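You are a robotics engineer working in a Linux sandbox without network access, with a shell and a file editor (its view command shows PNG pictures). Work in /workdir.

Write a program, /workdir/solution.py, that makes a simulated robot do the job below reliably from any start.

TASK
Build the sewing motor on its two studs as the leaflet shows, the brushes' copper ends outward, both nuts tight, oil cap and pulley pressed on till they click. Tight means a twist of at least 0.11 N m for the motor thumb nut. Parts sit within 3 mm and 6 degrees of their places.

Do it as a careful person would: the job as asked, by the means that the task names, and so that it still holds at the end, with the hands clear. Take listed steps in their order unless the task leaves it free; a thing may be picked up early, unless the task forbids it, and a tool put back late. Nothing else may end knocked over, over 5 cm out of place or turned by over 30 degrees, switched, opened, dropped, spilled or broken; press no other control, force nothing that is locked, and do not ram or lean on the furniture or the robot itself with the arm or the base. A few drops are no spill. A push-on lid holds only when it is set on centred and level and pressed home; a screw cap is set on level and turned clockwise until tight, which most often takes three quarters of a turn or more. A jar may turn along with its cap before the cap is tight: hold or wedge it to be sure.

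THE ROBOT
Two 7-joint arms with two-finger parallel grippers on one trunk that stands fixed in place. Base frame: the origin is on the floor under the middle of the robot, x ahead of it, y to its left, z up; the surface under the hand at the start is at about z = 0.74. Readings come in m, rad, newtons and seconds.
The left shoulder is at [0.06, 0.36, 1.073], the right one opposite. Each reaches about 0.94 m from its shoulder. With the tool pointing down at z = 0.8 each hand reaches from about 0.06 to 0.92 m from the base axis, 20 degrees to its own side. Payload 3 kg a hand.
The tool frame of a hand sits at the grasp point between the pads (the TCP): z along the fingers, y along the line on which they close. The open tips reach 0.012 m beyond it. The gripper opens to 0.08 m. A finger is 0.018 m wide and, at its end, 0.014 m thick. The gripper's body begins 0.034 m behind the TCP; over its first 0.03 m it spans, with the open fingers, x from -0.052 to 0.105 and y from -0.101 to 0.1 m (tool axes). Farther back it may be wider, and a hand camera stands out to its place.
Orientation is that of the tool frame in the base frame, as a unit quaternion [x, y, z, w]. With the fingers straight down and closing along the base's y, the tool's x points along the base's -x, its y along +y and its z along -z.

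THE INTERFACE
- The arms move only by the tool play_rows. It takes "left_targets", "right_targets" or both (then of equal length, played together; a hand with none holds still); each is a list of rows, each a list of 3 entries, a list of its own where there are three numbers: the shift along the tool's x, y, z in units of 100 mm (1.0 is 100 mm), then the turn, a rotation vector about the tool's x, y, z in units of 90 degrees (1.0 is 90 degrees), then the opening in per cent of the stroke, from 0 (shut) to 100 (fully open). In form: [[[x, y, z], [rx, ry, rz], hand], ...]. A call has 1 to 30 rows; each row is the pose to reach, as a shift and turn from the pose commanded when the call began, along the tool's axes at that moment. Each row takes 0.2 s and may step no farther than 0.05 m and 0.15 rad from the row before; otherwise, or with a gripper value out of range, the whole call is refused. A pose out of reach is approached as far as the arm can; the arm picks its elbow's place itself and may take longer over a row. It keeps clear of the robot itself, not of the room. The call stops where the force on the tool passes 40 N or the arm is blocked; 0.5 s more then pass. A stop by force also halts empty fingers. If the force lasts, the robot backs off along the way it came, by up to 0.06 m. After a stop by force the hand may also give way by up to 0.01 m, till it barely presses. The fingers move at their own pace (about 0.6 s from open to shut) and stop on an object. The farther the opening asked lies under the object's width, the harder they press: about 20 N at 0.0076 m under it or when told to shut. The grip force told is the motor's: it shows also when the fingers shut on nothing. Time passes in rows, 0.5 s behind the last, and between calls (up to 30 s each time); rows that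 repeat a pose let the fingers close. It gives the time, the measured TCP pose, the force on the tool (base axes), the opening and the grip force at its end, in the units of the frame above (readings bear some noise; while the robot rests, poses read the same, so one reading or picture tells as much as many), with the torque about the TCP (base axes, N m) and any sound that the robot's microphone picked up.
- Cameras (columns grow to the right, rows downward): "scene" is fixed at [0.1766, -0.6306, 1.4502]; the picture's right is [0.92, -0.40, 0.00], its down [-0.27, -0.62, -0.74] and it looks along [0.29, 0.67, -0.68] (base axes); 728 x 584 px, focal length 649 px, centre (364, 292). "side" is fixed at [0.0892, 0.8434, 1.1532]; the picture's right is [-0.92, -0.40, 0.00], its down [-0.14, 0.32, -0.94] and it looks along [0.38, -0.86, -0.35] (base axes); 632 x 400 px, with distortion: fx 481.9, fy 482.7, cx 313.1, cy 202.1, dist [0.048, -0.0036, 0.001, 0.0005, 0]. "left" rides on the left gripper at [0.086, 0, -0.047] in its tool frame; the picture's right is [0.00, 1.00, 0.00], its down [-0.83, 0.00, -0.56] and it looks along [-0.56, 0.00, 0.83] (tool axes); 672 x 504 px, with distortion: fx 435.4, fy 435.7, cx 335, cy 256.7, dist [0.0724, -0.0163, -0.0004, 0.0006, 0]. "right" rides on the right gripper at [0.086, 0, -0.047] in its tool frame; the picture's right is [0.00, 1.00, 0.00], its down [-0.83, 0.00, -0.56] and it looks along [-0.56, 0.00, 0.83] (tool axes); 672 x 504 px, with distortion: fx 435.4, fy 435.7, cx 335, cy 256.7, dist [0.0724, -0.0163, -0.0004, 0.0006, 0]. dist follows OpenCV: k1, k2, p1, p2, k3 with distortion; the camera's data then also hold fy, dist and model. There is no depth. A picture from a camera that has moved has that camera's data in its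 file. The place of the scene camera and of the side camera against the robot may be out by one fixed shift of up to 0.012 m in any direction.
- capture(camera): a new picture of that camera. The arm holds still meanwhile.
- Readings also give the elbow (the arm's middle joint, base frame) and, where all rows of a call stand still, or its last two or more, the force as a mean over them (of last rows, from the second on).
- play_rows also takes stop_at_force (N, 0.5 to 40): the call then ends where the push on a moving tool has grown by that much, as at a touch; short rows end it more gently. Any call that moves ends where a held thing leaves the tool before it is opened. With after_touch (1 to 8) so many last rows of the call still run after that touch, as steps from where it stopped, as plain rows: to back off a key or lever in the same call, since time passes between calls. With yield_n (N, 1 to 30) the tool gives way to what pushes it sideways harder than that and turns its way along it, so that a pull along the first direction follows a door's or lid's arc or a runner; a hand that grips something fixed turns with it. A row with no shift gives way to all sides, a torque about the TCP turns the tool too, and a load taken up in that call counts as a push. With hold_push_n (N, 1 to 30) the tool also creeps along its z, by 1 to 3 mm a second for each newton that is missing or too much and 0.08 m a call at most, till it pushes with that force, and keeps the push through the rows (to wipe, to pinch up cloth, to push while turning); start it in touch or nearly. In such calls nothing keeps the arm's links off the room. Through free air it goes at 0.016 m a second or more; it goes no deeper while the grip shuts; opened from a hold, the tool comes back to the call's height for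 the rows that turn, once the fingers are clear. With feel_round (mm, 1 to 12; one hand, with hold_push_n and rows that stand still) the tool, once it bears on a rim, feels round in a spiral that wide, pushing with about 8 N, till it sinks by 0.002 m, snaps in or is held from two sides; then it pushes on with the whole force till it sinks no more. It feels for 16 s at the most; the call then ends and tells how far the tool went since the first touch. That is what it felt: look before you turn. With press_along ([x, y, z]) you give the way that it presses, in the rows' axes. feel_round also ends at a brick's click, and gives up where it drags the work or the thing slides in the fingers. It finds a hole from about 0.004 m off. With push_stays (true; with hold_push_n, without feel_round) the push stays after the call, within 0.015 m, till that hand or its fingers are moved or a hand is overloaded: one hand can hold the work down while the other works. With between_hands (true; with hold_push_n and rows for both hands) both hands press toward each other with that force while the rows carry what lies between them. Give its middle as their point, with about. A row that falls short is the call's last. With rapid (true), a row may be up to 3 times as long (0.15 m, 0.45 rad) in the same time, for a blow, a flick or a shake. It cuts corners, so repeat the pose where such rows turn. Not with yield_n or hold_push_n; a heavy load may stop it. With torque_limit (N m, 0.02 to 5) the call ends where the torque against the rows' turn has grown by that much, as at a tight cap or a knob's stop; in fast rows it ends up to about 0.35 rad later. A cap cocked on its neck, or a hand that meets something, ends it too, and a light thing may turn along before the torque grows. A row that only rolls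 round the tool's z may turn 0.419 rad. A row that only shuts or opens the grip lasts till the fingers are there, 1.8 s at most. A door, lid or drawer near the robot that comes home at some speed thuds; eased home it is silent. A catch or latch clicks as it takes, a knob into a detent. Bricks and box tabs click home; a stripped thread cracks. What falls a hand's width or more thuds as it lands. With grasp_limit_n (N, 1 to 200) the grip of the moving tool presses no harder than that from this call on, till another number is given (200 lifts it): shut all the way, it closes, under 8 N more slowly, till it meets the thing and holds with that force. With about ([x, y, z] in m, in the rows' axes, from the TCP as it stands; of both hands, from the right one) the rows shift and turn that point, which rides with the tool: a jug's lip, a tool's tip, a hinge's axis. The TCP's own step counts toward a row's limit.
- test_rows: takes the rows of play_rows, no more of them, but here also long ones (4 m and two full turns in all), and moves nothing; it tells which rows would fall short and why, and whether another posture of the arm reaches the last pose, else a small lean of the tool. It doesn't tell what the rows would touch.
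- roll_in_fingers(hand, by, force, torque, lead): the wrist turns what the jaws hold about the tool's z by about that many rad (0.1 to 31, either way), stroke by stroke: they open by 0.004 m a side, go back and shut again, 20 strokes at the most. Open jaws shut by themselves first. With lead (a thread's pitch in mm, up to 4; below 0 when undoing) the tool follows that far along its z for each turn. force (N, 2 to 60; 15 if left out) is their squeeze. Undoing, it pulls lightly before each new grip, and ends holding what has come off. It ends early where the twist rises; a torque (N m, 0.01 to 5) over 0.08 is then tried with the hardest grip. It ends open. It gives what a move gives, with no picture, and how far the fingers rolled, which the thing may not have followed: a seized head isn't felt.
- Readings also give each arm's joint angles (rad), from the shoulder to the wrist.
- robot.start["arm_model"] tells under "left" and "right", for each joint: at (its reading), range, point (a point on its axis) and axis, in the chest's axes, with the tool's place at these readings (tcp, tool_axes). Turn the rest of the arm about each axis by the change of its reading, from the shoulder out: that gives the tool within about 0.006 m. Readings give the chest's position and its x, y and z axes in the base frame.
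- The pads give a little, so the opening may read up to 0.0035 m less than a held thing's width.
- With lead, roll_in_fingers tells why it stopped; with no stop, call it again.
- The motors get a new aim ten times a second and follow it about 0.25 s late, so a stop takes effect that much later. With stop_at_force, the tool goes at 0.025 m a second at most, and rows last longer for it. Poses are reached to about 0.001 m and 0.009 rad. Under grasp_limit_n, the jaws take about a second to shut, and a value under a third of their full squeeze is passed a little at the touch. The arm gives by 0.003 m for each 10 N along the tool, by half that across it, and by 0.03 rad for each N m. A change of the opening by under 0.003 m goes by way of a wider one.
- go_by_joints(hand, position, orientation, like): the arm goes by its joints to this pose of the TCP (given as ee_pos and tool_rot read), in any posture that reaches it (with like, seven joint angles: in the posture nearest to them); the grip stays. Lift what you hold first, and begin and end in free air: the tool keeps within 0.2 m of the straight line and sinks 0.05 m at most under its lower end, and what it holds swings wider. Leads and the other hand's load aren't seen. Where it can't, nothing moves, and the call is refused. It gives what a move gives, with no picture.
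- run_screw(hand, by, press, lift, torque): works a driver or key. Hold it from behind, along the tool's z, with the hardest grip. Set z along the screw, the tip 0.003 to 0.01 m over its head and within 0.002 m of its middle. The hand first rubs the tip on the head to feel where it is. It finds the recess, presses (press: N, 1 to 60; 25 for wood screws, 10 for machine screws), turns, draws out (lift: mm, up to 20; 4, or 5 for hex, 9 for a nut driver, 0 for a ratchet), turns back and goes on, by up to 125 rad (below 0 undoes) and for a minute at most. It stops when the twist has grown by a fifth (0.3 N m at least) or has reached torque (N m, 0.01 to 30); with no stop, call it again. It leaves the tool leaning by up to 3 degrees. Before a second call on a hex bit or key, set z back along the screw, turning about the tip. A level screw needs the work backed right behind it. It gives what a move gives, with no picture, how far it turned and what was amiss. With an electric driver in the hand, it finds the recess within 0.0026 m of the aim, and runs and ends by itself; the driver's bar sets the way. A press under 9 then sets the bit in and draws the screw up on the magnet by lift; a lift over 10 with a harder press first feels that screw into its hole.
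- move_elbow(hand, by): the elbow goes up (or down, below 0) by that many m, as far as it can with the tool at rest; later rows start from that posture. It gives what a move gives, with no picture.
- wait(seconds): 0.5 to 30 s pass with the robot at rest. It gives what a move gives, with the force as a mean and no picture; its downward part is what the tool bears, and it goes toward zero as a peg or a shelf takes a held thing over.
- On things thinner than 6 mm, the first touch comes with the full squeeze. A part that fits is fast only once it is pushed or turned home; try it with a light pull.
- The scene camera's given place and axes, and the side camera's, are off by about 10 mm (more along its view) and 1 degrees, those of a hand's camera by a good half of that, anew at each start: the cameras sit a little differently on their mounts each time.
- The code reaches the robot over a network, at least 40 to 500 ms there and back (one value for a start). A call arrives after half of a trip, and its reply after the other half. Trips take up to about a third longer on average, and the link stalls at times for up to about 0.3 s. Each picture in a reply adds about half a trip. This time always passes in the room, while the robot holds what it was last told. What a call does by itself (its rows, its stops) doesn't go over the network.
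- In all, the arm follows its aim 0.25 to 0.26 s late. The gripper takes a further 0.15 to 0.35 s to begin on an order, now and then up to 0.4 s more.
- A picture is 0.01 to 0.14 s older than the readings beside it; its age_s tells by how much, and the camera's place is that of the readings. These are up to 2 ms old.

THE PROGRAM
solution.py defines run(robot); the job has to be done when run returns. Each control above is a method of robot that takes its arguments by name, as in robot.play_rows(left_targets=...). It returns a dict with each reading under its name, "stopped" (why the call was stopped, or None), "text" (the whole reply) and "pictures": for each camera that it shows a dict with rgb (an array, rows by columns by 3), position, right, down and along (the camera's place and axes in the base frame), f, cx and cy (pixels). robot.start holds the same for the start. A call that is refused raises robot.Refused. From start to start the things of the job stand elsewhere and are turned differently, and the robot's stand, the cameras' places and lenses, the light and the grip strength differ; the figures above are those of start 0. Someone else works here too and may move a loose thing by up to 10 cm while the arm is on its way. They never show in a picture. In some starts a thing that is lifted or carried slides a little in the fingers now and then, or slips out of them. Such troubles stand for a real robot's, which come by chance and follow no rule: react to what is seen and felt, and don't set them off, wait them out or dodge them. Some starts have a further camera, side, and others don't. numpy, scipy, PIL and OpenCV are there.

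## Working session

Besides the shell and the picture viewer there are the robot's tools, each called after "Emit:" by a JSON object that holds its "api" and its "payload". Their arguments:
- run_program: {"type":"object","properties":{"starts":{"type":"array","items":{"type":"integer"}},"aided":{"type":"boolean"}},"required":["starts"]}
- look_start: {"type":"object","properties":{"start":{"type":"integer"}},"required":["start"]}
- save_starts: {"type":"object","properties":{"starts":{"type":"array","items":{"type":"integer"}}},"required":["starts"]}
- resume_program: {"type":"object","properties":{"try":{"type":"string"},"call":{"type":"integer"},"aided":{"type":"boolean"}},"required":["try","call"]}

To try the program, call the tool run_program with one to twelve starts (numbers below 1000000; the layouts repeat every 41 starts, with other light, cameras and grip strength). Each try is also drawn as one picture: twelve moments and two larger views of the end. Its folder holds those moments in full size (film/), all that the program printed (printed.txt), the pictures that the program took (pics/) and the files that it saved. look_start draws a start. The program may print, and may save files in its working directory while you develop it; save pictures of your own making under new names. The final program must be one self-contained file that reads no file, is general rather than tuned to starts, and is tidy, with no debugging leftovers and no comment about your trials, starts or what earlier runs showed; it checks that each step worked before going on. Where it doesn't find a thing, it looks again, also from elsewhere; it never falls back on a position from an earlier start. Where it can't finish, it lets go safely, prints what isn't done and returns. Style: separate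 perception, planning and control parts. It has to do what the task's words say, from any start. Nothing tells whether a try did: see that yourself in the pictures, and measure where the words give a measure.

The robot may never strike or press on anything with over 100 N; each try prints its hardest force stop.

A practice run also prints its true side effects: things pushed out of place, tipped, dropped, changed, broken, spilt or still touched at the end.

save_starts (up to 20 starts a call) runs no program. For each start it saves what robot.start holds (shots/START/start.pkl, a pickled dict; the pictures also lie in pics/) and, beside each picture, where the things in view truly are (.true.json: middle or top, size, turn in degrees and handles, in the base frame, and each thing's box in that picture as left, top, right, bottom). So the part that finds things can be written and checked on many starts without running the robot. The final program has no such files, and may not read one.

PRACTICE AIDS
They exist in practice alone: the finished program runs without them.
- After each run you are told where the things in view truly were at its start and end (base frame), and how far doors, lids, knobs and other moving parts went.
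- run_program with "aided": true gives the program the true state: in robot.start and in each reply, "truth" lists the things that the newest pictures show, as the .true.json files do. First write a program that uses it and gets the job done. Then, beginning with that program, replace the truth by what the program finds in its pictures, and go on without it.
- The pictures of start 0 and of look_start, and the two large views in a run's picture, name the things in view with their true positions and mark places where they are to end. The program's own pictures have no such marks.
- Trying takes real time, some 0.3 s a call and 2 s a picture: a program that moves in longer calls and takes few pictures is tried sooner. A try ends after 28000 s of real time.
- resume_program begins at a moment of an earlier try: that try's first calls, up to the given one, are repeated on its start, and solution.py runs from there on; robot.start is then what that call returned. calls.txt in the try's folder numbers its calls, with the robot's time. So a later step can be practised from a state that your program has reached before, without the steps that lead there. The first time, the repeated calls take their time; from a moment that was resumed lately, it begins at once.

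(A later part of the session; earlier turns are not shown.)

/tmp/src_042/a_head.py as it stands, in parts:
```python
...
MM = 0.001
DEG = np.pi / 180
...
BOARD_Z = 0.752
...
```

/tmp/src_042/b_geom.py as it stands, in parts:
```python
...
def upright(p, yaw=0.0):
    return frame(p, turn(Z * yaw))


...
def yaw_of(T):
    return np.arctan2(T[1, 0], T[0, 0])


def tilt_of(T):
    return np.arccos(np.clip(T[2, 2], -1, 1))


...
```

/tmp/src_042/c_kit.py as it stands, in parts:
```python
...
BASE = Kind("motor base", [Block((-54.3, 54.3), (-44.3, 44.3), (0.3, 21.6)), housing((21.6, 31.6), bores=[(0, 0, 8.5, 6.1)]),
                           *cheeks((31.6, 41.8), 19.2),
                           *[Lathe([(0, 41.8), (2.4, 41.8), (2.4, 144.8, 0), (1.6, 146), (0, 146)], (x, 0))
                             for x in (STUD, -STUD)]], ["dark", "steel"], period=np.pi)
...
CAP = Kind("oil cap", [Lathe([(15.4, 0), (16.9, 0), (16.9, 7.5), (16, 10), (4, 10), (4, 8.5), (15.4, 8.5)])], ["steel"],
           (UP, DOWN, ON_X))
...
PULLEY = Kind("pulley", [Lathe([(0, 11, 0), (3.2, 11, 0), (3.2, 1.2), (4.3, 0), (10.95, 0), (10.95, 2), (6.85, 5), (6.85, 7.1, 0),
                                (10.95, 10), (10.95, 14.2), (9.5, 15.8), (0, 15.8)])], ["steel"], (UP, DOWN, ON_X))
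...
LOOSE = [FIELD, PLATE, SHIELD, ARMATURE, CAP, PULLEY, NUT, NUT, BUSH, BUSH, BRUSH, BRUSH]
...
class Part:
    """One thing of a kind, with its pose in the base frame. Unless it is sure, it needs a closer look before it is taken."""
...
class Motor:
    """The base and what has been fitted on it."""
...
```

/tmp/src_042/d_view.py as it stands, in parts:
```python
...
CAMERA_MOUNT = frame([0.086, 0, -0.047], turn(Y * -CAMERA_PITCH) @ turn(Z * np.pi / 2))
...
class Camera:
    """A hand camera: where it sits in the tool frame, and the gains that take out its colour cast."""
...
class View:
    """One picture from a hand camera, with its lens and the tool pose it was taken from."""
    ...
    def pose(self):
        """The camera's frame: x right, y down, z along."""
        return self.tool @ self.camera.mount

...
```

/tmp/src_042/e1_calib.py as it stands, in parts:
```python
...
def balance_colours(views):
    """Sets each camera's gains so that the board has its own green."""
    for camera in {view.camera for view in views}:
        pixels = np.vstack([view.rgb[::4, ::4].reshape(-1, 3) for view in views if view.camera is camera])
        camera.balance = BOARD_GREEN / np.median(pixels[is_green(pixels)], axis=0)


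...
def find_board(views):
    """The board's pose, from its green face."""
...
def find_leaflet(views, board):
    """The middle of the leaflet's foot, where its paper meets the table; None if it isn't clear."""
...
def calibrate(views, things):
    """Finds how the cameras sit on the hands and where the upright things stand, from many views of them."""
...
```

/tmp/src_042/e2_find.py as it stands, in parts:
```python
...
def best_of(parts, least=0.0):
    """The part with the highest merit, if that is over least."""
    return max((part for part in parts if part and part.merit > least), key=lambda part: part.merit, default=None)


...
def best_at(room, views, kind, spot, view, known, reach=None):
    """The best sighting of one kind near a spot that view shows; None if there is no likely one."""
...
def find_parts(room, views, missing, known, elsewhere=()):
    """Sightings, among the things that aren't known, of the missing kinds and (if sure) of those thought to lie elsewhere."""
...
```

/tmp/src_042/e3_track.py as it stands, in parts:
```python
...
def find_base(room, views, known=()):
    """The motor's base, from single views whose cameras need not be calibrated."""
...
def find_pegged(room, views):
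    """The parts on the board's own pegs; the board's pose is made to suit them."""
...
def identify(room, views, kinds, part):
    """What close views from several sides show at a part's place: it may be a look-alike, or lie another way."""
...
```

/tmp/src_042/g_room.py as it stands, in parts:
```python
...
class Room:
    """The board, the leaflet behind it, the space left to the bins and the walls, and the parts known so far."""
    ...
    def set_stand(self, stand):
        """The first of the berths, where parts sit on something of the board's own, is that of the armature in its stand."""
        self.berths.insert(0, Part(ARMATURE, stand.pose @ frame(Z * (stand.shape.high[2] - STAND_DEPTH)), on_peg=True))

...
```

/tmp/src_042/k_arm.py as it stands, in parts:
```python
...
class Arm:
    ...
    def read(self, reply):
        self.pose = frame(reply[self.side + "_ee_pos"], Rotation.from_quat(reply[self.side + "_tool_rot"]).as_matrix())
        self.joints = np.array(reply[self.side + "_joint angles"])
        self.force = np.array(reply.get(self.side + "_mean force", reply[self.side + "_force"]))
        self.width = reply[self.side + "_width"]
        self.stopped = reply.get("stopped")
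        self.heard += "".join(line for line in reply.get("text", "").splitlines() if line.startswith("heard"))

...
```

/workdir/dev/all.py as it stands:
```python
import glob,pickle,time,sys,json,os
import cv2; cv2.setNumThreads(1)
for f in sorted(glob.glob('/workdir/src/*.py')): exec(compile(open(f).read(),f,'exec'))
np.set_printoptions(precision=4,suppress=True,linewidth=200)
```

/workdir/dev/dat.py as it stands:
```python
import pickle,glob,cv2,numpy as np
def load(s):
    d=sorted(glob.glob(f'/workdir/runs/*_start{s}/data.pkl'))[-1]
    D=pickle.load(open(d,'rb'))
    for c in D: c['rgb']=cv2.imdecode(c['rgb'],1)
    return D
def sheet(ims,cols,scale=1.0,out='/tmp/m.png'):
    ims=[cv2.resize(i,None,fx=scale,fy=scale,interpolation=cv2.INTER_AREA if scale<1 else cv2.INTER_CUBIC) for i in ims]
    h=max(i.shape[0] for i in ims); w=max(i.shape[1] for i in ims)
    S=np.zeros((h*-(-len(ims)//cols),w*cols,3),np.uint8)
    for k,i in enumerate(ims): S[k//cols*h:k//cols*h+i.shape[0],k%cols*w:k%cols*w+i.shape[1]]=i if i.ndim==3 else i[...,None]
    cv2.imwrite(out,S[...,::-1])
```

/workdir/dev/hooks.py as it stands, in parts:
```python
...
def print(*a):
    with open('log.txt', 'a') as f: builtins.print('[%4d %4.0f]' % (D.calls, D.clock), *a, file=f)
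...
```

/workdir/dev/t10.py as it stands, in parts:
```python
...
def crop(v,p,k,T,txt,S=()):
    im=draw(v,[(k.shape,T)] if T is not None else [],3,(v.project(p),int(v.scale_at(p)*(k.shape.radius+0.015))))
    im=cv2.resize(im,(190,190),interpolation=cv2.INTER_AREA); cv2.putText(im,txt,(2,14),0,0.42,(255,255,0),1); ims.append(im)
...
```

```bash
cd /workdir; ls runs/042_start363/pics | grep png | sort -n | awk -F_ '$1>=755 && $1<=905' | tr '\n' ' '; python - <<'E'
from PIL import Image,ImageDraw
import glob,os
d='runs/042_start363/pics/'
fs=sorted([f for f in glob.glob(d+'*.png') if 783<=int(os.path.basename(f).split('_')[0])<=834],key=lambda f:int(os.path.basename(f).split('_')[0]))
print(len(fs))
fs=fs[:12]
S=Image.new('RGB',(4*448,3*336))
for k,f in enumerate(fs):
    im=Image.open(f).resize((448,336)); ImageDraw.Draw(im).text((5,5),os.path.basename(f),fill=(255,255,0)); S.paste(im,(k%4*448,k//4*336))
S.save('/tmp/s363.png')
E
cat src/e2_find.py
```

```text
755_left.png 759_left.png 763_left.png 769_left.png 774_left.png 777_left.png 780_left.png 783_left.png 789_right.png 792_right.png 795_right.png 800_right.png 803_right.png 806_right.png 809_right.png 819_right.png 822_right.png 825_right.png 829_right.png 834_right.png 837_right.png 841_right.png 844_right.png 847_right.png 850_right.png 853_right.png 863_right.png 866_right.png 869_right.png 873_right.png 878_right.png 889_right.png 892_right.png 895_right.png 899_right.png 903_right.png 13


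# ======================================================================================
# Perception: finding and measuring parts
# ======================================================================================

SMALL = 0.025
LIKELY, FAIR, SURE = 0.22, 0.3, 0.45
RARELY, SELDOM = 0.94, 0.88
FLAT_SPREAD = np.array([6 * MM, 6 * MM, 0.03 * MM, 0.01 * DEG, 0.01 * DEG, 15 * DEG])
TIPPED_SPREAD = np.array([6 * MM, 6 * MM, 0.3 * MM, 4 * DEG, 4 * DEG, 15 * DEG])
TUMBLED_SPREAD = np.array([6 * MM] * 3 + [15 * DEG] * 3)


def fit(views, shape, pose, spread, axes=np.eye(3), screens=(), reaches=(4, 3, 2, 2)):
    """The pose near the given one that suits the views best; spread is how far it may be off along and about axes."""
    outlines = [o for o in (Outline.of(view, shape, pose, screens, 300) for view in views) if len(o.points) > 8]
    offset = np.zeros(6)
    for reach in reaches if outlines else ():
        middle, rows = apply(pose, shape.middle), []
        for outline in outlines:
            normals, misses, weights = outline.match(pose, reach)
            rows.append((misses, weights, leverage(*outline.pulls(pose, normals), middle, axes)))
        step = robust_step(*map(np.concatenate, zip(*rows)), max(1.0, reach / 2), spread, offset)
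        offset += step
        pose = nudged(frame(middle), np.r_[axes @ step[:3], axes @ step[3:]]) @ shifted(pose, -middle)
    return pose


def best_of(parts, least=0.0):
    """The part with the highest merit, if that is over least."""
    return max((part for part in parts if part and part.merit > least), key=lambda part: part.merit, default=None)


def seen_in(views, point, margin=0.0):
    """The views that show point, and margin round it."""
    ring = point + margin * np.array([[0, 0, 0], X, -X, Y, -Y])
    return [view for view in views if view.shows(view.project(ring)).all() and (point - view.eye) @ view.pose[:3, 2] > 0.03]


class Sighting(Part):
    """A part as some views suggest it: lying in one of its ways (rest) on a level, flat or tipped off the board's edge."""

    def __init__(self, room, kind, rest, yaw, xy, level, tip):
        R = turn(room.edge_hinge(xy) * tip) @ turn(Z * yaw) @ rest
        super().__init__(kind, room.rest_pose(kind.shape, R, xy, level))
        self.room, self.rest, self.yaw, self.level, self.tip = room, rest, yaw, level, tip

    def can_rest(self):
        """Whether it neither floats beside the board nor sinks into it."""
        if self.level == BOARD_Z:
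            return self.room.board_gap(self.middle) < 0.005
        points = apply(self.pose, self.shape.skin)
        return np.minimum(-self.room.board_gap(points), BOARD_Z - points[:, 2]).max() < 0.0025

    def resembles(self, other):
        period = self.kind.period if abs(self.rest[2, 2]) > 0.5 else 2 * np.pi
        turned = abs(wrap(self.yaw - other.yaw, period)) if period else 0
        return np.linalg.norm(self.middle - other.middle) + (turned + abs(self.tip - other.tip) / 3) * self.shape.radius < 0.003

    def refine(self, views, screens=()):
        for reaches in ((5, 3), (3, 2), (2, 2))[:3 if self.tip else 2]:
            self.pose = fit(views, self.shape, self.pose, TIPPED_SPREAD if self.tip else FLAT_SPREAD, screens=screens, reaches=reaches)
            self.pose = self.room.rest_pose(self.shape, self.pose[:3, :3], self.middle, self.level)
        usual = self.rest is self.kind.rests[0] and not self.tip
        self.merit = merit_of(views, self, screens) * (1 if usual else RARELY) * (1 if self.can_rest() else 0.6)
        self.sure = usual and self.shape.radius > SMALL and self.merit > SURE
        return self


def in_sight(eye, points, screens):
    """Those of the points that none of the parts in screens hides from eye."""
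    for screen in screens:
        to_screen = inverse(screen.pose)
        points = points[~screen.shape.hides(apply(to_screen, points), apply(to_screen, eye))]
    return points


def copper_lead(views, brush, screens):
    """How much warmer a brush looks where its copper end should be than at its other end."""
    def warmth(view, points):
        pixels = view.project(in_sight(view.eye, apply(brush.pose, points), [brush, *screens]))
        tints = view.tints(pixels[view.shows(pixels)])
        return np.mean(tints @ [1, -0.5, 0.3]) if len(tints) > 2 else np.nan

    leads = [warmth(view, COPPER_END) - warmth(view, COPPER_END * [1, -0.6, 1]) for view in views]
    return np.mean([lead for lead in leads if np.isfinite(lead)] or [0.15])


def colour_merit(views, part, screens=()):
    cores = [in_sight(view.eye, apply(part.pose, part.shape.core), screens) for view in views]
    shares = [view.colour_share(core, part.kind.colours) for view, core in zip(views, cores)]
    merit = min(1.0, 0.25 + 1.25 * np.average(shares, weights=[len(core) + 1 for core in cores]))
    return merit * np.interp(copper_lead(views, part, screens), (0, 0.35), (0.5, 1)) if part.kind is BRUSH else merit


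def edge_merit(views, part, screens=()):
    support = np.concatenate([Outline.of(view, part.shape, part.pose, screens, 300).support(part.pose) for view in views])
    return support.sum() / (len(support) + 10)


def merit_of(views, part, screens=()):
    """How well the views bear out a part's edges and colours (0 to 1)."""
    return edge_merit(views, part, screens) * colour_merit(views, part, screens)


def slid(view, shape, pose, reach):
    """Where, within reach, the view bears out a shape best: the merit, and the place of the shape's middle."""
    middle = apply(pose, shape.middle)
    shift, merit = Outline.sketch(view, shape, pose).slide(pose, int(reach * view.scale_at(middle)) + 1)
    return merit, view.on_plane(view.project(middle) + shift, middle[2])[0]


def levels_at(room, shape, rest, point):
    """The levels on which a shape near point may rest, each with an angle by which it is tipped off the board's edge."""
    half, step = np.ptp(shape.points @ rest[:2].T, axis=0).max() / 2, BOARD_Z - TABLE_Z
    gap = room.board_gap(point)
    levels = [(BOARD_Z, 0)] * bool(gap < 0.014) + [(TABLE_Z, 0)] * bool(gap > -0.008)
    if half > 0.01 and -0.008 < gap < half + 0.008:
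        levels += [(TABLE_Z, tip) for tip in np.linspace(np.arcsin(step / (2 * half)), np.arcsin(min(step / half, 0.72)), 3)]
    return levels


def guesses(room, view, kind, spot, reach):
    """For each way that a kind may lie, the best guesses within reach of spot, where the colours suit it too."""
    shape, scale, found = kind.shape, view.scale_at(spot), []
    for rest in kind.rests:
        period = kind.period if abs(rest[2, 2]) > 0.5 else 2 * np.pi
        yaws = np.linspace(0, period, int(np.clip(period * shape.radius * scale / 8, 10 * period / np.pi, 72)) or 1, endpoint=False)
        height = room.floor(spot) - ((shape.points - shape.middle) @ rest[2]).min()
        middle = view.on_plane(view.project(spot), height)[0]
        tries = [(*slid(view, shape, upright(middle, yaw) @ frame(-rest @ shape.middle, rest), reach), yaw) for yaw in yaws]
        for _, xy, yaw in sorted(tries, key=lambda t: -t[0])[:3]:
            for level, tip in levels_at(room, shape, rest, xy):
                guess = Sighting(room, kind, rest, yaw, xy, level, tip)
                guess.pose = shifted(guess.pose, view.on_plane(view.project(xy), guess.middle[2])[0] - guess.middle)
                merit, middle = slid(view, shape, guess.pose, 0.006)
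                guess = Sighting(room, kind, rest, yaw, middle, level, tip)
                guess.merit = merit * colour_merit([view], guess)
                found.append(guess)
    return sorted(found, key=lambda guess: -guess.merit)


def silhouette(view, part, grow=0):
    """The pixels that a part covers."""
    mask = np.zeros(view.usable.shape, np.uint8)
    pixels = view.project(apply(part.pose, part.shape.skin))
    width = int(np.ceil(0.0022 * view.scale_at(part.middle)))
    for u, v in np.unique(np.round(pixels / 2).astype(int) * 2, axis=0):
        cv2.circle(mask, (int(u), int(v)), width + grow, 1, -1)
    return mask > 0


def busy_spots(room, views, known):
    """Places on and round the board where a view has edges of more than one direction that no known part accounts for."""
    spots = []
    for view in views:
        free = view.usable > 0
        for part in known:
            if np.abs(view.project(part.middle) - view.centre).max() < 450:
                free &= ~silhouette(view, part, 3)
        size = int(0.02 * view.scale_at(view.on_plane(view.centre, BOARD_Z)[0])) | 1
        maps = view.edge_maps[:, View.RIM:-View.RIM, View.RIM:-View.RIM]
        density = np.array([cv2.blur(edges * free.astype(np.float32), (size, size)) for edges in maps]) / 255
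        busy = cv2.GaussianBlur(np.minimum(density, np.roll(density, len(density) // 2, axis=0)).max(0), (0, 0), size / 5)
        rows, columns = np.nonzero((busy == cv2.dilate(busy, np.ones((size, size)))) & (busy > 0.055) & free)
        for pixel, strength in zip(np.c_[columns, rows], busy[rows, columns]):
            spot = view.on_plane(pixel, BOARD_Z + 0.005)[0]
            on_leaflet = room.leaflet_gap(np.linspace(view.on_plane(pixel, TABLE_Z)[0], view.eye, 16)).min() < 0.001
            if room.may_hold(spot) and room.headroom(np.linspace(spot, view.eye, 60)).min() > -0.006 and not on_leaflet:
                spots.append((strength, spot, view))
    return spots


def sunk_in(a, b):
    """Whether two parts would take up the same room."""
    if np.linalg.norm(a.middle - b.middle) > a.shape.radius + b.shape.radius:
        return False
    small, large = sorted((a, b), key=lambda part: part.shape.radius)
    return bool(np.mean(large.shape.inside(apply(inverse(large.pose) @ small.pose, small.shape.core))) > 0.1)


def overlap(a, b):
    """Whether two parts can't both lie on the ground where they are thought to."""
    large = max(a.shape, b.shape, key=lambda shape: shape.radius)
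    return sunk_in(a, b) or bool(np.linalg.norm((a.middle - b.middle)[:2]) < 0.4 * np.sort(large.high - large.low)[1])


def best_at(room, views, kind, spot, view, known, reach=None):
    """The best sighting of one kind near a spot that view shows; None if there is no likely one."""
    rough = [guess for guess in guesses(room, view, kind, spot, reach or 0.7 * kind.shape.radius + 0.003)
             if not any(overlap(guess, part) for part in known)]
    started, found = [], []
    for guess in rough:
        alike = [other for other in started if other.rest is guess.rest and (other.level, bool(other.tip)) == (guess.level, bool(guess.tip))]
        if guess.merit > max(0.1, 0.7 * rough[0].merit) and len(alike) < 2 and not any(map(guess.resembles, alike)):
            started.append(guess)
            near = sorted(seen_in(views, guess.middle), key=lambda view: -view.scale_at(guess.middle))[:3] or [view]
            found.append(guess.refine(near, [p for p in known if np.linalg.norm(p.middle - guess.middle) < 0.13]))
    return best_of(found)


def likely_spots(kind, spots):
    """The spots that have a kind's colours round them, the best first, and no more than two at one place."""
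    radius = min(kind.shape.radius, 0.035)
    disc = np.array([[r * np.cos(a), r * np.sin(a), 0] for r in (0.15, 0.4, 0.65) for a in np.arange(0, 6.2, 0.4)]) * radius
    rated = [(strength * share, spot, view) for strength, spot, view in spots
             if (share := view.colour_share(spot + disc, kind.colours)) > 0.06]
    chosen = []
    for _, spot, view in sorted(rated, key=lambda rating: -rating[0]):
        if sum(np.linalg.norm(spot - other) < 0.6 * radius + 0.004 for other, _ in chosen) < 2:
            chosen.append((spot, view))
    return chosen


def sightings_of(room, views, kind, count, spots, known):
    """The likely sightings of a kind at the spots; it stops looking when it is sure of count places."""
    found, sure = [], []
    for spot, view in likely_spots(kind, spots)[:36]:
        if len(sure) < count and not any(covers(sighting, view, spot) for sighting in sure):
            sighting = best_of([best_at(room, views, kind, spot, view, known)], LIKELY)
            found += filter(None, [sighting])
            if best_of([sighting], SURE) and not any(overlap(sighting, other) for other in sure):
                sure.append(sighting)
    return found


def find_parts(room, views, missing, known, elsewhere=()):
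    """Sightings, among the things that aren't known, of the missing kinds and (if sure) of those thought to lie elsewhere."""
    spots, found = busy_spots(room, views, known), []
    wanted = [(kind, LIKELY) for kind in missing] + [(kind, SURE) for kind in elsewhere]
    for large in (True, False):
        group, sightings = [(kind, least) for kind, least in wanted if (kind.shape.radius > SMALL) == large], []
        for kind in sorted({kind for kind, _ in group}, key=lambda kind: -kind.shape.volume):
            taken = found + [s for s in sightings if s.merit > SURE + 0.1 * (not large) and s.kind not in look_alikes(kind)]
            free = [(strength, spot, view) for strength, spot, view in spots if not any(covers(s, view, spot) for s in taken)]
            sightings += sightings_of(room, views, kind, sum(other in look_alikes(kind) for other, _ in group), free, known + taken)
        found += share_out(sightings, group)
    return found


def covers(part, view, spot):
    """Whether, in a view, a part accounts for what is seen at spot."""
    gaps = np.linalg.norm(view.project(apply(part.pose, part.shape.skin)) - view.project(spot), axis=1)
    return gaps.min() < 0.003 * view.scale_at(spot)


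def share_out(sightings, wanted):
    """Picks sightings at different places for the wanted kinds (each with its least merit), so that their merits add up to the most."""
    places = []
    for sighting in sorted(sightings, key=lambda sighting: -sighting.merit):
        place = next((place for place in places if overlap(place[0], sighting)), None)
        if place is None:
            places.append([sighting])
        else:
            place.append(sighting)
    best = [[best_of((s for s in place if s.kind is kind), least) for kind, least in wanted] for place in places]
    merits = np.array([[s.merit if s else 0 for s in row] for row in best]).reshape(len(places), len(wanted))
    return [best[k][n] for k, n in zip(*optimize.linear_sum_assignment(-merits)) if best[k][n]]


def attitudes(kind, step):
    """Axes spread evenly over all the ways that a kind can be turned."""
    return [turn(Z * bearing) @ turn(Y * tilt) @ turn(Z * roll) for tilt in np.arange(step / 2, np.pi, step)
            for bearing in np.linspace(0, 2 * np.pi, int(2 * np.pi * np.sin(tilt) / step) + 1, endpoint=False)
            for roll in np.arange(0, kind.period or step, step)]


def coloured_places(views, kind, spot):
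    """The places round and over spot at which the views agree best on a kind's colours."""
    radius = kind.shape.radius
    pitch, half = max(radius / 14, 0.0008), 0.012 + 0.7 * radius
    across, heights = np.arange(-half, half, pitch), np.arange(TABLE_Z, BOARD_Z + 0.045 + radius, pitch)
    places = np.stack(np.meshgrid(spot[0] + across, spot[1] + across, heights), -1).reshape(-1, 3)
    shares = 1
    for view in views:
        pixels = np.indices(view.usable.shape[::-1]).T
        marks = view.coloured(pixels.reshape(-1, 2), kind.colours).reshape(view.usable.shape).astype(np.float32)
        shares = shares * (0.2 + view.sample(cv2.GaussianBlur(marks, (0, 0), 0.4 * radius * view.scale_at(spot)), view.project(places)))
    return places[np.argsort(-shares)[:25000]]


def tumbled_guesses(room, views, kind, spot):
    """Rough poses for a part that lies any way round near spot, on the ground or on other things; the best first."""
    shape, places, found = kind.shape, coloured_places(views, kind, spot), []
    middle, heights = places.mean(0), places[:, 2] - room.floor(places, -shape.radius)
    shifts = [np.round(view.project(places) - view.project(middle)).astype(int) for view in views]
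    reaches = [min(np.abs(shift).max(), View.REACH) for shift in shifts]
    cells = [np.clip(shift + reach, 0, 2 * reach) @ [1, 2 * reach + 1] for shift, reach in zip(shifts, reaches)]
    for R in attitudes(kind, (20 if kind is BRUSH else 15) * DEG):
        pose = frame(middle - R @ shape.middle, R)
        merits = sum(Outline.sketch(view, shape, pose).responses(pose, reach).take(cell) for view, reach, cell in zip(views, reaches, cells))
        merits *= heights + ((shape.points - shape.middle) @ R[2]).min() > -0.15 * shape.radius
        found.append((merits.max(), shifted(pose, places[merits.argmax()] - middle)))
    return [pose for _, pose in sorted(found, key=lambda guess: -guess[0])]


def tumbled_at(room, views, kind, spot, known):
    """The best sighting near spot of a part that leans or lies on something; it takes views from two sides or more."""
    shape, found = kind.shape, []
    views = sorted(seen_in(views, spot), key=lambda view: -view.scale_at(spot))[:3]
    if len(views) < 2:
        return None
    screens = [part for part in known if np.linalg.norm(part.middle - spot) < 0.13 and part.kind is not EMPTY_PEG]
    coarse, finer = ([view.shrunk(min(1, size / (shape.radius * view.scale_at(spot)))) for view in views] for size in (16, 36))
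    guesses = (Part(kind, pose) for pose in tumbled_guesses(room, coarse, kind, spot)[:200])
    for part in itertools.islice((guess for guess in guesses if not any(sunk_in(guess, other) for other in screens)), 14):
        for seen, reaches in ((coarse, (3, 2, 2)), (finer, (3, 2, 2)), (views, (3, 2, 2))):
            part.pose = fit(seen, shape, part.pose, TUMBLED_SPREAD, screens=screens, reaches=reaches)
        if room.headroom(apply(part.pose, shape.points)).min() > -0.002 and not any(sunk_in(part, other) for other in screens):
            part.merit = SELDOM * merit_of(views, part, screens)
            found.append(part)
    return best_of(found)
```

View /tmp/s363.png

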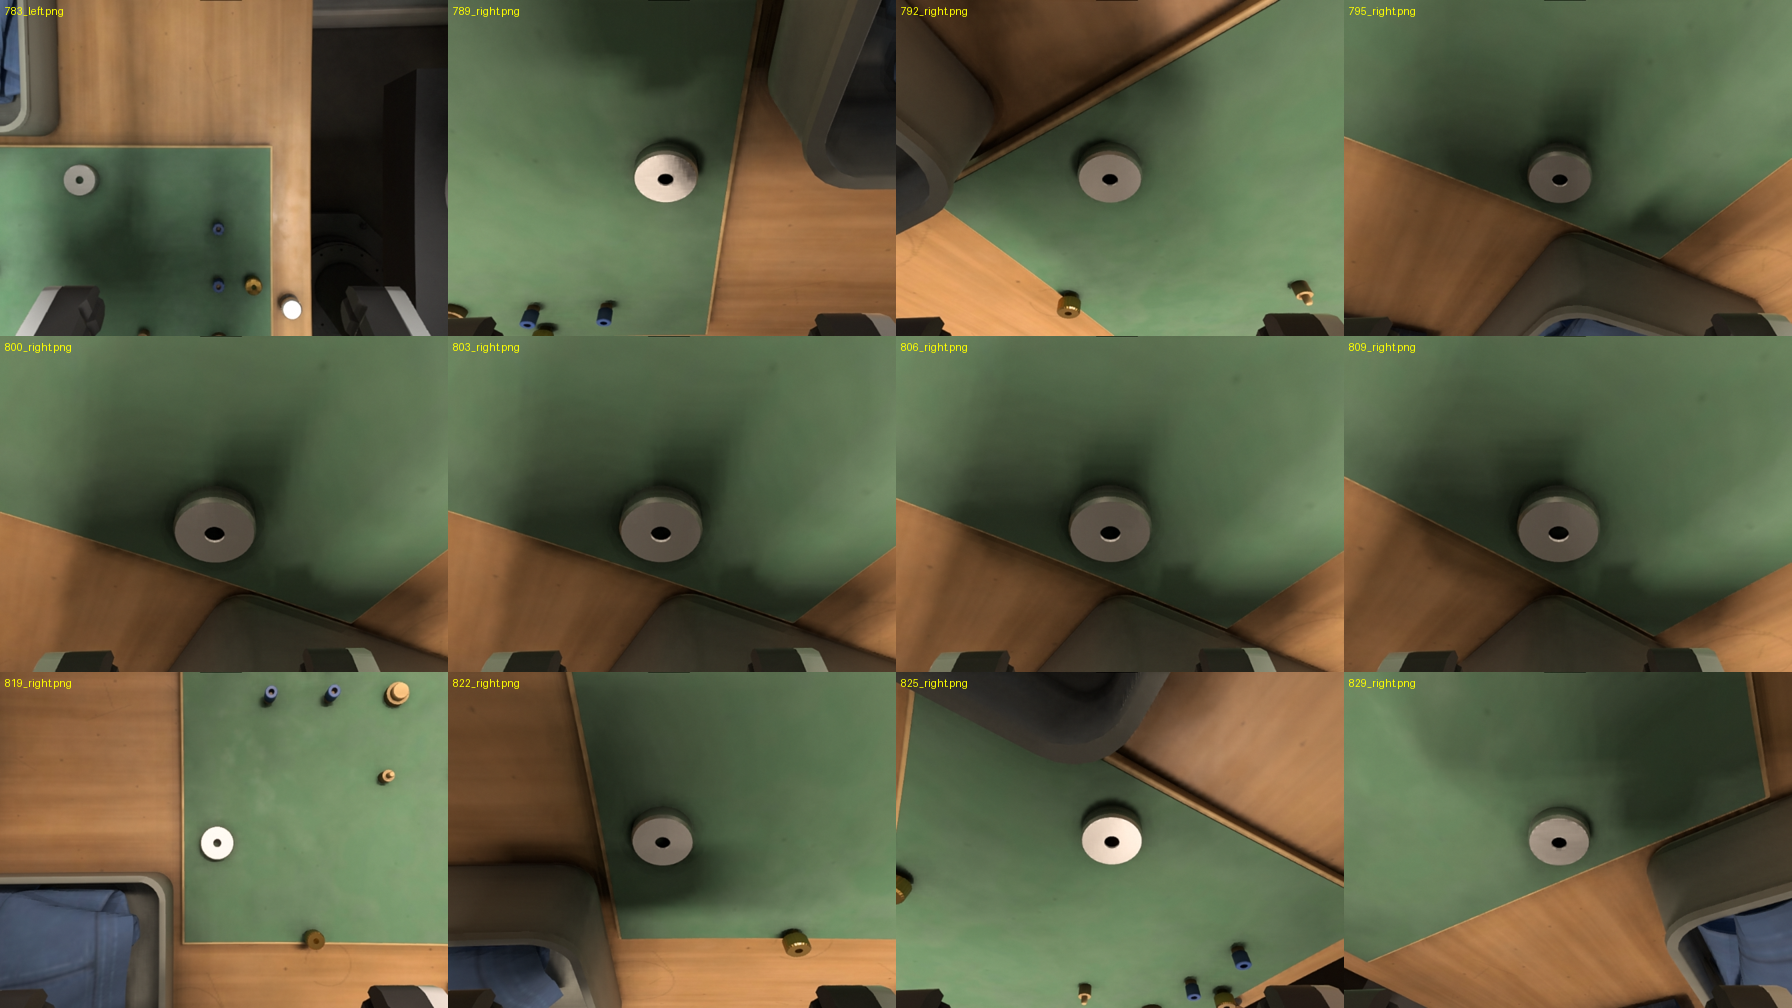

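```bash
cd /workdir; export OMP_NUM_THREADS=1 OPENBLAS_NUM_THREADS=1; sed -n 1,75p src/d_view.py; cat runs/042_start363/pics/789_right.json; echo; ls runs/042_start363/pics | grep png | sort -n | head -26 | tr '\n' ' '; sed -n 1,12p dev/lk.py; cat src/g_room.py
```

```text
# ======================================================================================
# Perception: pictures and edge fitting
# ======================================================================================

CAMERA_PITCH = np.arctan2(0.5618, 0.8273)
CAMERA_MOUNT = frame([0.086, 0, -0.047], turn(Y * -CAMERA_PITCH) @ turn(Z * np.pi / 2))


def tint_gap(tints, colours):
    """How far each tint lies from the nearest of the named colours."""
    gaps = []
    for a, b in np.array([PALETTE[name] for name in colours], float):
        share = np.clip((tints[:, :2] - a) @ (b - a) / np.sum((b - a) ** 2), 0, 1)
        gaps.append(np.linalg.norm(tints[:, :2] - a - np.outer(share, b - a), axis=1))
    return np.min(gaps, axis=0)


class Camera:
    """A hand camera: where it sits in the tool frame, and the gains that take out its colour cast."""

    def __init__(self, side):
        self.side = side
        self.mount = CAMERA_MOUNT
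        self.balance = np.ones(3)


class View:
    """One picture from a hand camera, with its lens and the tool pose it was taken from."""

    SECTORS = 8
    SLOPE_STEPS = 512
    RIM, REACH = 80, 60

    def __init__(self, picture, camera, tcp, opening):
        self.rgb = np.asarray(picture["rgb"])
        self.camera, self.opening = camera, opening
        axes = Rotation.from_matrix(np.array([picture["right"], picture["down"], picture["along"]], float).T)
        self.read_tool = frame(tcp, axes.as_matrix() @ CAMERA_MOUNT[:3, :3].T)
        self.tool = self.read_tool
        self.focal = np.array([picture["f"], picture.get("fy", picture["f"])])
        self.centre = np.array([picture["cx"], picture["cy"]])
        self.dist = np.array(picture.get("dist", np.zeros(5)), float)
        self.mask_fingers()

    def shrunk(self, share):
        """The same view with a coarser picture."""
        right, down, along = (self.tool @ CAMERA_MOUNT)[:3, :3].T
        (f, fy), (cx, cy) = self.focal * share, (self.centre + 0.5) * share - 0.5
        rgb = cv2.resize(self.rgb, None, fx=share, fy=share, interpolation=cv2.INTER_AREA)
        picture = dict(rgb=rgb, right=right, down=down, along=along, f=f, fy=fy, cx=cx, cy=cy, dist=self.dist)
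        return View(picture, self.camera, self.tool[:3, 3], self.opening)

    def mask_fingers(self):
        """Marks as usable all of the picture but its rim and the fingers."""
        self.usable = np.zeros(self.rgb.shape[:2], np.uint8)
        self.usable[4:-3, 3:-3] = 1
        for corners in box_corners(hand_boxes(self.opening)[:3]).reshape(-1, 8, 3):
            hull = cv2.convexHull(self.project(corners, self.camera.mount).astype(np.int32))
            cv2.fillConvexPoly(self.usable, hull, 0)

    @property
    def pose(self):
        """The camera's frame: x right, y down, z along."""
        return self.tool @ self.camera.mount

    @property
    def eye(self):
        return self.pose[:3, 3]

    def project(self, points, pose=None):
        P = apply(inverse(self.pose if pose is None else pose), points)
        x, y = np.moveaxis(np.clip(P[..., :2] / np.maximum(P[..., 2:], 1e-3), -1.5, 1.5), -1, 0)
        k1, k2, p1, p2, k3 = self.dist
{"position": [0.6338, -0.3715, 0.8957], "right": [-0.0032, -1.0, -0.0004], "down": [-0.7852, 0.0023, 0.6192], "along": [-0.6192, 0.0023, -0.7852], "f": 435.4, "cx": 335.0, "cy": 256.7, "fy": 435.7, "dist": [0.0724, -0.0163, -0.0004, 0.0006, 0], "model": "radial", "age_s": 0.032}
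000_left.png 000_right.png 000_scene.png 000_side.png 006_left.png 009_right.png 014_left.png 018_left.png 021_left.png 025_left.png 028_left.png 032_left.png 036_left.png 040_left.png 045_right.png 048_right.png 052_right.png 055_right.png 059_right.png 063_right.png 066_right.png 070_right.png 074_right.png 078_right.png 081_right.png 085_right.png # loads looks of dev runs
exec(open('/workdir/dev/p0.py').read())
run=None
_h=open('/workdir/dev/hooks.py').read()
exec(_h[:_h.index('def saved_look')].replace("def print(*a)","def _p(*a)").replace('precision=2','precision=4'))
def rdir(r): return sorted(glob.glob('/workdir/runs/%s*'%r))[-1]
def look(r,n):
    d=undump('%s/looks/%04d.pkl'%(rdir(r),n)); v=View.__new__(View); v.__dict__.update(d['f']); v.rgb=cv2.imdecode(d['png'],1); v.mask_fingers()
    for k in ('load','room','motor','truth','tag','aim'): setattr(v,k,d[k])
    D.truth=v.truth
    return v
def looks(r): return sorted(int(os.path.basename(f)[:4]) for f in glob.glob(rdir(r)+'/looks/*.pkl'))


# ======================================================================================
# Planning: clearance
# ======================================================================================

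COLUMN, ARMS_APART = 0.105, 0.215


def polyline(*corners):
    return np.vstack([np.linspace(a, b, int(np.linalg.norm(np.subtract(a, b)) / 0.002)) for a, b in zip(corners, corners[1:])])


# The upper edges of the board and of the bins at its ends, in the board's frame.
RIMS = np.vstack([polyline(*[(*BOARD_HALF * corner, 0) for corner in [(1, 1), (1, -1), (-1, -1), (-1, 1), (1, 1)]])]
                 + [polyline(*[(BIN_FRONT + x, s * (BIN_SIDE + y), BIN_TOP - BOARD_Z) for x, y in [(0.25, 0), (0.01, 0), (0, 0.01), (0, 0.25)]])
                    for s in (1, -1)])


def box_gap(boxes, points):
    """How far the nearest of the points (tool frame) stays outside the boxes."""
    x, y, z = points[:, 0], np.abs(points[:, 1]), points[:, 2]
    (x0, y0, z0), (x1, y1, z1) = boxes.astype(points.dtype).transpose(1, 2, 0)[..., None]
    out = np.maximum(np.maximum(x0 - x, x - x1), np.maximum(z0 - z, z - z1))
    return np.maximum(out, np.maximum(np.where(y0 > 0, y0, -1) - y, y - y1)).min(initial=np.inf)


class Room:
    """The board, the leaflet behind it, the space left to the bins and the walls, and the parts known so far."""

    def __init__(self):
        self.board = None
        self.leaflet = None
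        self.parts = []
        self.berths = []

    def set_stand(self, stand):
        """The first of the berths, where parts sit on something of the board's own, is that of the armature in its stand."""
        self.berths.insert(0, Part(ARMATURE, stand.pose @ frame(Z * (stand.shape.high[2] - STAND_DEPTH)), on_peg=True))

    def lift(self, part):
        """Takes a part out of the room; the peg that it sat on stays."""
        self.parts.remove(part)
        if part.on_peg and part.kind is not ARMATURE:
            self.parts.append(Part(EMPTY_PEG, frame([*part.pose[:2, 3], BOARD_Z]), on_peg=True))
            self.berths.append(part)

    def put_back(self, part):
        """Enters a part that sits in its berth again."""
        self.parts = [other for other in self.parts if other.kind is not EMPTY_PEG
                      or np.linalg.norm(other.middle - part.middle) > 0.02] + [part]

    def board_gap(self, points):
        """How far points lie outside the board's outline (below 0: within)."""
        return (np.abs(apply(inverse(self.board), points)[..., :2]) - BOARD_HALF).max(-1)

    def may_hold(self, point):
        """Whether a loose part may lie there."""
        return self.board_gap(point) < 0.11 and apply(inverse(self.board), point)[0] > TABLE_FRONT

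    def parking(self, side):
        """Where the hand of that side (1: left) waits."""
        middle = 0 if self.board is None else side * self.board[1, 3]
        return np.array([0.35, side * min(0.66, middle + TABLE_HALF - 0.125), 1.13])

    def floor(self, points, spread=0.0):
        return np.where(self.board_gap(points) < spread, BOARD_Z, TABLE_Z)

    def edge_hinge(self, point):
        """The axis about which a thing at point tips off the nearest edge of the board."""
        local = apply(inverse(self.board), point)[:2]
        edge = np.argmax(np.abs(local) - BOARD_HALF)
        return np.cross(Z, self.board[:3, edge] * np.sign(local[edge]))

    def rest_pose(self, shape, R, xy, level=None):
        """The pose of a shape that is turned by R and set down with its middle over xy."""
        place = np.array([*xy[:2], 0])
        place[2] = (level or self.floor(place)) - ((shape.points - shape.middle) @ R[2]).min()
        return frame(place - R @ shape.middle, R)

    def leaflet_gap(self, points):
        """How far points stay from the leaflet; while that isn't measured, it is given all the room it may need."""
        if self.leaflet is None:
            foot, half = self.board @ frame(X * (BOARD_HALF[0] + 0.01)), BOARD_HALF[1]
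        else:
            foot, half = self.leaflet, LEAFLET_HALF
        local, z = apply(inverse(foot), points), points[..., 2]
        before = (z - TABLE_Z) * np.sin(LEAFLET_LEAN) - local[..., 0] * np.cos(LEAFLET_LEAN)
        return np.maximum(np.maximum(before, np.abs(local[..., 1]) - half), z - LEAFLET_TOP)

    def headroom(self, points):
        """How far points stay from the fixed things."""
        z = points[..., 2]
        if self.board is None:
            return z - LEAFLET_TOP
        local = apply(inverse(self.board), points)
        beyond = np.abs(local[..., 1]) - BIN_SIDE
        within = np.minimum(local[..., 0] - BIN_FRONT, beyond)
        bins = np.minimum(np.maximum(-within, z - BIN_TOP - np.clip(within - 0.025, 0, 0.04)), np.maximum(0.16 - beyond, z - BIN_TOP))
        walls = TABLE_HALF - np.abs(local[..., 1])
        return np.min([self.leaflet_gap(points) - 0.006, bins, walls, z - self.floor(points, 1.5 * MM)], axis=0)

    def points(self, near, reach, ignore=()):
        """The surface points of the parts that come within reach of any of the places near."""
        clouds = [apply(p.pose, p.shape.skin) for p in self.parts if p not in ignore
                  and np.linalg.norm(near - p.middle, axis=-1).min() < reach + p.shape.radius]
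        return np.vstack(clouds + [np.zeros((0, 3))]).astype(np.float32)

    def fixed_gap(self, poses, boxes):
        """For tool poses (n x 4 x 4): the room between the boxes of the hand and the fixed things."""
        corners = box_corners(boxes) @ poses[:, :3, :3].transpose(0, 2, 1) + poses[:, None, :3, 3]
        gap = np.minimum(self.headroom(corners), np.linalg.norm(corners[:, :, None, :2] - SHOULDERS, axis=-1).min(2) - COLUMN).min(1)
        for k in np.flatnonzero((corners[..., 2].min(1) < BIN_TOP + 0.02) & (gap > 0)):
            rims = apply(inverse(poses[k]) @ self.board, RIMS)
            gap[k] = min(gap[k], box_gap(boxes, rims[(np.abs(rims).max(1) < 0.21) & (rims[:, 2] < 0.04)]))
        return gap

    def parts_gap(self, poses, boxes, ignore=()):
        """For tool poses: the room between the boxes of the hand and the parts, up to 0.03."""
        R, p = poses[:, :3, :3].astype(np.float32), poses[:, None, :3, 3].astype(np.float32)
        points = self.points(poses[:, :3, 3] - 0.07 * poses[:, :3, 2], 0.2, ignore)
        lowest = (box_corners(boxes) @ R.transpose(0, 2, 1) + p)[..., 2].min(1)
        return np.array([min(0.03, box_gap(boxes, (points[points[:, 2] > lowest[k] - 0.03] - p[k]) @ R[k])) for k in range(len(poses))])

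    def hand_gap(self, poses, opening, load=None, ignore=()):
        """For tool poses: the room round the hand and its load (points in the tool frame)."""
        boxes = hand_boxes(opening, load)
        gap = self.fixed_gap(poses, boxes)
        return np.minimum(gap, self.parts_gap(poses, boxes, ignore)) if gap.min() > -0.002 else gap

    def arm_gap(self, chain, Q, ignore=()):
        """For postures Q: the room round the forearm and the wrist, which also keep off the other arm where it is parked."""
        centres, radii = chain.balls(Q)
        rim = centres[:, :, None] + radii[:, None, None] * unit([-Z, X - Z, X, Y - Z, -Y - Z])
        other = np.array([SHOULDERS[0] * [1, -chain.side], self.parking(-chain.side)[:2]])
        apart = np.linalg.norm(centres[:, -2:, None, :2] - other, axis=-1).min((1, 2)) - ARMS_APART
        gap = np.minimum(self.headroom(rim).min((1, 2)), apart)
        tall = self.points(centres.reshape(-1, 3), radii.max() + 0.03, ignore)[::3]
        if len(tall):
            for k in range(len(Q)):
                gap[k] = min(gap[k], (np.linalg.norm(tall[:, None] - centres[k], axis=-1) - radii).min())
        return gap
```

```bash
cd /workdir; export OMP_NUM_THREADS=1 OPENBLAS_NUM_THREADS=1; cat dev/p0.py; cat > dev/rp.py <<'E'
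# rebuilds the survey of a final-build run from its pictures
exec(open('/workdir/dev/p0.py').read())
import json,glob,os
np.set_printoptions(precision=4,suppress=True)
class Replay:
    def __init__(s,run,parts=True):
        s.d=glob.glob('/workdir/runs/%s'%run)[0]+'/pics/'; s.cam={h:Camera(h) for h in('left','right')}
        s.files={int(os.path.basename(f).split('_')[0]):f for f in glob.glob(s.d+'*.png') if not os.path.basename(f).startswith('000')}
        s.ns=sorted(s.files); V=[s.view(n) for n in s.ns[:18]]
        high,wide,close=V[:2],V[2:6]+V[10:14],V[6:10]+V[14:18]
        room=s.room=Room(); room.board=find_board(high); balance_colours(high); base=find_base(room,high)
        base=Part(BASE,upright([*base.pose[:2,3],BOARD_Z],yaw_of(base.pose))); room.parts=[base]
        calibrate(high+wide+close,[base]); room.board=find_board(wide); balance_colours(wide)
        room.parts+=find_pegged(room,wide); room.set_stand(room.parts[-1]); room.leaflet=find_leaflet(high+wide,room.board); s.motor=Motor(base)
        if parts: room.parts+=find_parts(room,wide,LOOSE,room.parts)
    def view(s,n,opening=0.08):
        f=s.files[n]; j=json.load(open(f[:-3]+'json')); j['rgb']=cv2.imread(f)[:,:,::-1].copy()
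        R=Rotation.from_matrix(np.array([j['right'],j['down'],j['along']]).T).as_matrix()@CAMERA_MOUNT[:3,:3].T
        return View(j,s.cam['left' if 'left' in f else 'right'],np.array(j['position'])-R@CAMERA_MOUNT[:3,3],opening)
def show(p): return 'None' if p is None else '%s %s mid %s bottom %.1f tilt %.1f m %.2f'%(type(p).__name__,p.kind.name,p.middle,(p.bottom-BOARD_Z)/MM,tilt_of(p.pose)/DEG,p.merit)
E
cat > dev/t62.py <<'E'
exec(open('/workdir/dev/rp.py').read())
r=Replay('042_start363'); room=r.room
for p in room.parts: print(show(p))
cap=[p for p in room.parts if p.kind is CAP][0]
for ns in ((789,792,795),(822,825,829),(866,869,873),(892,895,899)):
    V=[r.view(n) for n in ns]
    print(ns,'\n 2:',show(identify(room,V[:2],[CAP,PULLEY],cap)),'\n 3:',show(identify(room,V,[CAP,PULLEY],cap)),'\n plain',show(best_of(best_at(room,V,CAP,cap.middle,v,[],0.016) for v in V)))
print(r.ns[18:50])
for n in r.ns[18:50]: v=r.view(n); print(n,v.tool[:3,3],v.tool[:3,2])
E
time python dev/t62.py
```

```text
exec(open('/workdir/dev/all.py').read()); sys.path.insert(0,'/workdir/dev')
from dat import *
TR=pickle.load(open('/workdir/dev/truth.pkl','rb'))
def views_of(s,mounts=None):
    cams={h:Camera(h) for h in ('left','right')}; V=[]
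    if mounts:
        for h in cams: cams[h].mount=mounts[h]
    for c in load(s):
        v=View(c,cams[c['hand']],c['tcp'][:3,3],c['width']); v.tag=c['tag']; v.of=c.get('of'); v.truth=c['truth']; V.append(v)
    return cams,V
def tget(s,n): return [t for t in TR[s] if n in t['name']]
def tboard(s): return frame(np.array(tget(s,'fan')[0]['centre'])*[1,1,0]+[0.015,0.125,BOARD_Z])
def tbase(s):
    b=tget(s,'lower')[0]; return upright([*b['centre'][:2],BOARD_Z],b['yaw']*DEG)
def draw(v,items,zoom=1,box=None,gamma=0.7,screens=()):
    im=(255*(v.rgb/255.)**gamma).astype(np.uint8)
    im[cv2.morphologyEx(v.usable,cv2.MORPH_GRADIENT,np.ones((2,2),np.uint8))>0]=(0,255,255)
    o=np.zeros(2)
    if box is not None:
        c,r=box; o=np.round(np.array(c)-r); im=cv2.warpAffine(im,np.array([[1,0,-o[0]],[0,1,-o[1]]],float),(2*r,2*r))
    im=cv2.resize(im,None,fx=zoom,fy=zoom,interpolation=cv2.INTER_CUBIC)
    for sh,T in items:
        O=Outline.of(v,sh,T,screens,most=3000)
        if len(O.points)<2: continue
        s=O.support(T)
        for p,w in zip(O.placed(T)[0],s): cv2.circle(im,tuple(np.round(((p-o+0.5)*zoom-0.5)*8).astype(int)),6,(0,255,0) if w>0.3 else (255,0,255),-1,cv2.LINE_AA,3)
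    return im
CAL=pickle.load(open('/workdir/dev/cal.pkl','rb')) if os.path.exists('/workdir/dev/cal.pkl') else {}
def calviews(s):
    cams,V=views_of(s,CAL[s]['mounts'])
    for v,T in zip(V,CAL[s]['tools']): v.tool=T
    return cams,V
def nearviews(name):
    C=pickle.load(open('/workdir/dev/near.pkl','rb')); out=[]
    for s,i,t,f,png,m,h in C[[k for k in C if name in k][0]]:
        v=View.__new__(View); v.__dict__.update(f); v.rgb=cv2.imdecode(png,1); v.camera=Camera(h); v.camera.mount=m; v.mask_fingers(); v.s=s; v.of=t; out.append(v)
    return out
Part motor base mid [0.3402 0.0166 0.8251] bottom 0.3 tilt 0.0 m 0.00
Part fan mid [ 0.4627 -0.1379  0.7623] bottom 6.0 tilt 0.0 m 0.35
Part thrust washer mid [ 0.4665 -0.207   0.7628] bottom 9.0 tilt 0.0 m 0.00
Part oil wick mid [0.3804 0.1758 0.7614] bottom 6.0 tilt 0.0 m 0.75
Part oil wick mid [ 0.3866 -0.1985  0.7614] bottom 6.0 tilt 0.0 m 0.49
Part stud sleeve mid [ 0.3881 -0.2643  0.761 ] bottom 4.0 tilt 0.0 m 0.40
Part stud sleeve mid [ 0.3894 -0.3261  0.761 ] bottom 4.0 tilt 0.0 m 0.49
Part armature stand mid [0.5154 0.2447 0.759 ] bottom 0.0 tilt 0.0 m 0.74
Sighting field stack mid [0.5132 0.1746 0.7758] bottom 0.0 tilt 0.0 m 0.64
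Sighting upper shield mid [ 0.3456 -0.3751  0.7643] bottom 0.0 tilt 0.0 m 0.64
Sighting brush plate mid [ 0.5616 -0.0009  0.76  ] bottom 0.0 tilt 180.0 m 0.46
Sighting armature mid [ 0.5321 -0.0742  0.7689] bottom 0.0 tilt 90.0 m 0.33
Sighting bearing bush mid [0.4421 0.2247 0.759 ] bottom 0.0 tilt 0.0 m 0.64
Sighting carbon brush mid [0.3394 0.1266 0.7579] bottom -0.0 tilt 0.0 m 0.53
Sighting oil cap mid [ 0.375  -0.3803  0.7689] bottom 0.0 tilt 90.0 m 0.53
Sighting thumb nut mid [ 0.3499 -0.2648  0.759 ] bottom 0.0 tilt 0.0 m 0.48
Sighting carbon brush mid [0.588  0.087  0.7579] bottom -0.0 tilt 0.0 m 0.44
Sighting pulley mid [ 0.3065 -0.236   0.7479] bottom -12.0 tilt 0.0 m 0.42
Sighting thumb nut mid [ 0.6311 -0.2815  0.759 ] bottom 0.0 tilt 0.0 m 0.38
Sighting bearing bush mid [0.4474 0.0425 0.759 ] bottom 0.0 tilt 0.0 m 0.30
(789, 792, 795) 
 2: None 
 3: None 
 plain None
(822, 825, 829) 
 2: None 
 3: None 
 plain None
(866, 869, 873) 
 2: None 
 3: None 
 plain None
(892, 895, 899) 
 2: None 
 3: None 
 plain None
[74, 78, 81, 85, 91, 97, 102, 113, 119, 123, 127, 134, 140, 144, 148, 151, 155, 162, 168, 174, 179, 182, 185, 188, 192, 198, 201, 205, 212, 219, 227, 234]
74 [0.4485 0.2302 0.8449] [-0.0593 -0.0372 -0.9975]
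78 [0.4403 0.2165 0.8446] [ 0.0002  0.0629 -0.998 ]
81 [0.4326 0.2307 0.8445] [ 0.0606 -0.0367 -0.9975]
85 [0.4379 0.0498 0.8447] [ 0.0549 -0.0315 -0.998 ]
91 [0.4535 0.0403 0.8456] [-0.0583  0.0317 -0.9978]
97 [0.4401 0.0365 0.8449] [ 0.0327  0.0558 -0.9979]
102 [0.4461 0.0412 0.832 ] [ 0.0173  0.0369 -0.9992]
113 [0.4469 0.088  0.9852] [-0.0032 -0.5611 -0.8277]
119 [0.4521 0.0508 0.8507] [-0.0349 -0.0544 -0.9979]
123 [0.4558 0.0378 0.8503] [-0.0543  0.0327 -0.998 ]
127 [0.4461 0.0436 0.8231] [-0.0051  0.0032 -1.    ]
134 [0.4457 0.0437 0.7732] [ 0.0001 -0.0013 -1.    ]
140 [0.3404 0.0152 0.9466] [-0.0029  0.0009 -1.    ]
144 [0.3401 0.0157 0.8103] [-0.0027  0.0007 -1.    ]
148 [0.3408 0.0153 0.8101] [-0.0023  0.0012 -1.    ]
151 [0.3405 0.0149 0.8103] [-0.0023  0.0011 -1.    ]
155 [0.3403 0.0152 0.8549] [-0.0025  0.0009 -1.    ]
162 [0.3802 0.1748 0.8225] [-0.0014 -0.0011 -1.    ]
168 [0.3812 0.1737 0.7718] [-0.0015 -0.0009 -1.    ]
174 [0.3403 0.0151 0.9389] [-0.0017  0.0019 -1.    ]
179 [0.3403 0.0153 0.8098] [-0.0017  0.0022 -1.    ]
182 [0.3399 0.0146 0.81  ] [-0.002  0.002 -1.   ]
185 [0.3409 0.015  0.8099] [-0.0019  0.002  -1.    ]
188 [0.3403 0.0145 0.8101] [-0.0017  0.0023 -1.    ]
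192 [0.3406 0.0144 0.8547] [-0.0017  0.0019 -1.    ]
198 [0.5424 0.0338 0.8833] [ 0.0321 -0.0581 -0.9978]
201 [ 0.6015 -0.0011  0.8832] [-0.0655 -0.0024 -0.9978]
205 [ 0.5588 -0.0037  0.8153] [-0.0013 -0.0007 -1.    ]
212 [ 0.5582 -0.0035  0.7657] [-0.0011 -0.0008 -1.    ]
219 [0.4691 0.3397 0.8059] [-0.001  -0.0009 -1.    ]
227 [0.4692 0.3387 0.8148] [ 0.0029  0.0007 -1.    ]
234 [0.4693 0.3386 0.7646] [ 0.0029  0.0009 -1.    ]
real	0m26.105s
user	0m25.307s
sys	0m0.364s
```

```bash
cd /workdir; cat > dev/ends.py <<'E'
from PIL import Image,ImageDraw
import glob,os,sys
ds=sorted(glob.glob('/workdir/runs/%s_*'%sys.argv[1]))
S=Image.new('RGB',(4*440,3*380))
for k,d in enumerate(ds):
    fs=sorted(glob.glob(d+'/pics/*.png'),key=lambda f:int(os.path.basename(f).split('_')[0]))
    im=Image.open(fs[-1]).crop((116,40,556,420)); ImageDraw.Draw(im).text((5,5),os.path.basename(d),fill=(255,255,0)); S.paste(im,(k%4*440,k//4*380))
S.save('/tmp/ends.png')
E
python dev/ends.py 042
```

```text
(no output)
```

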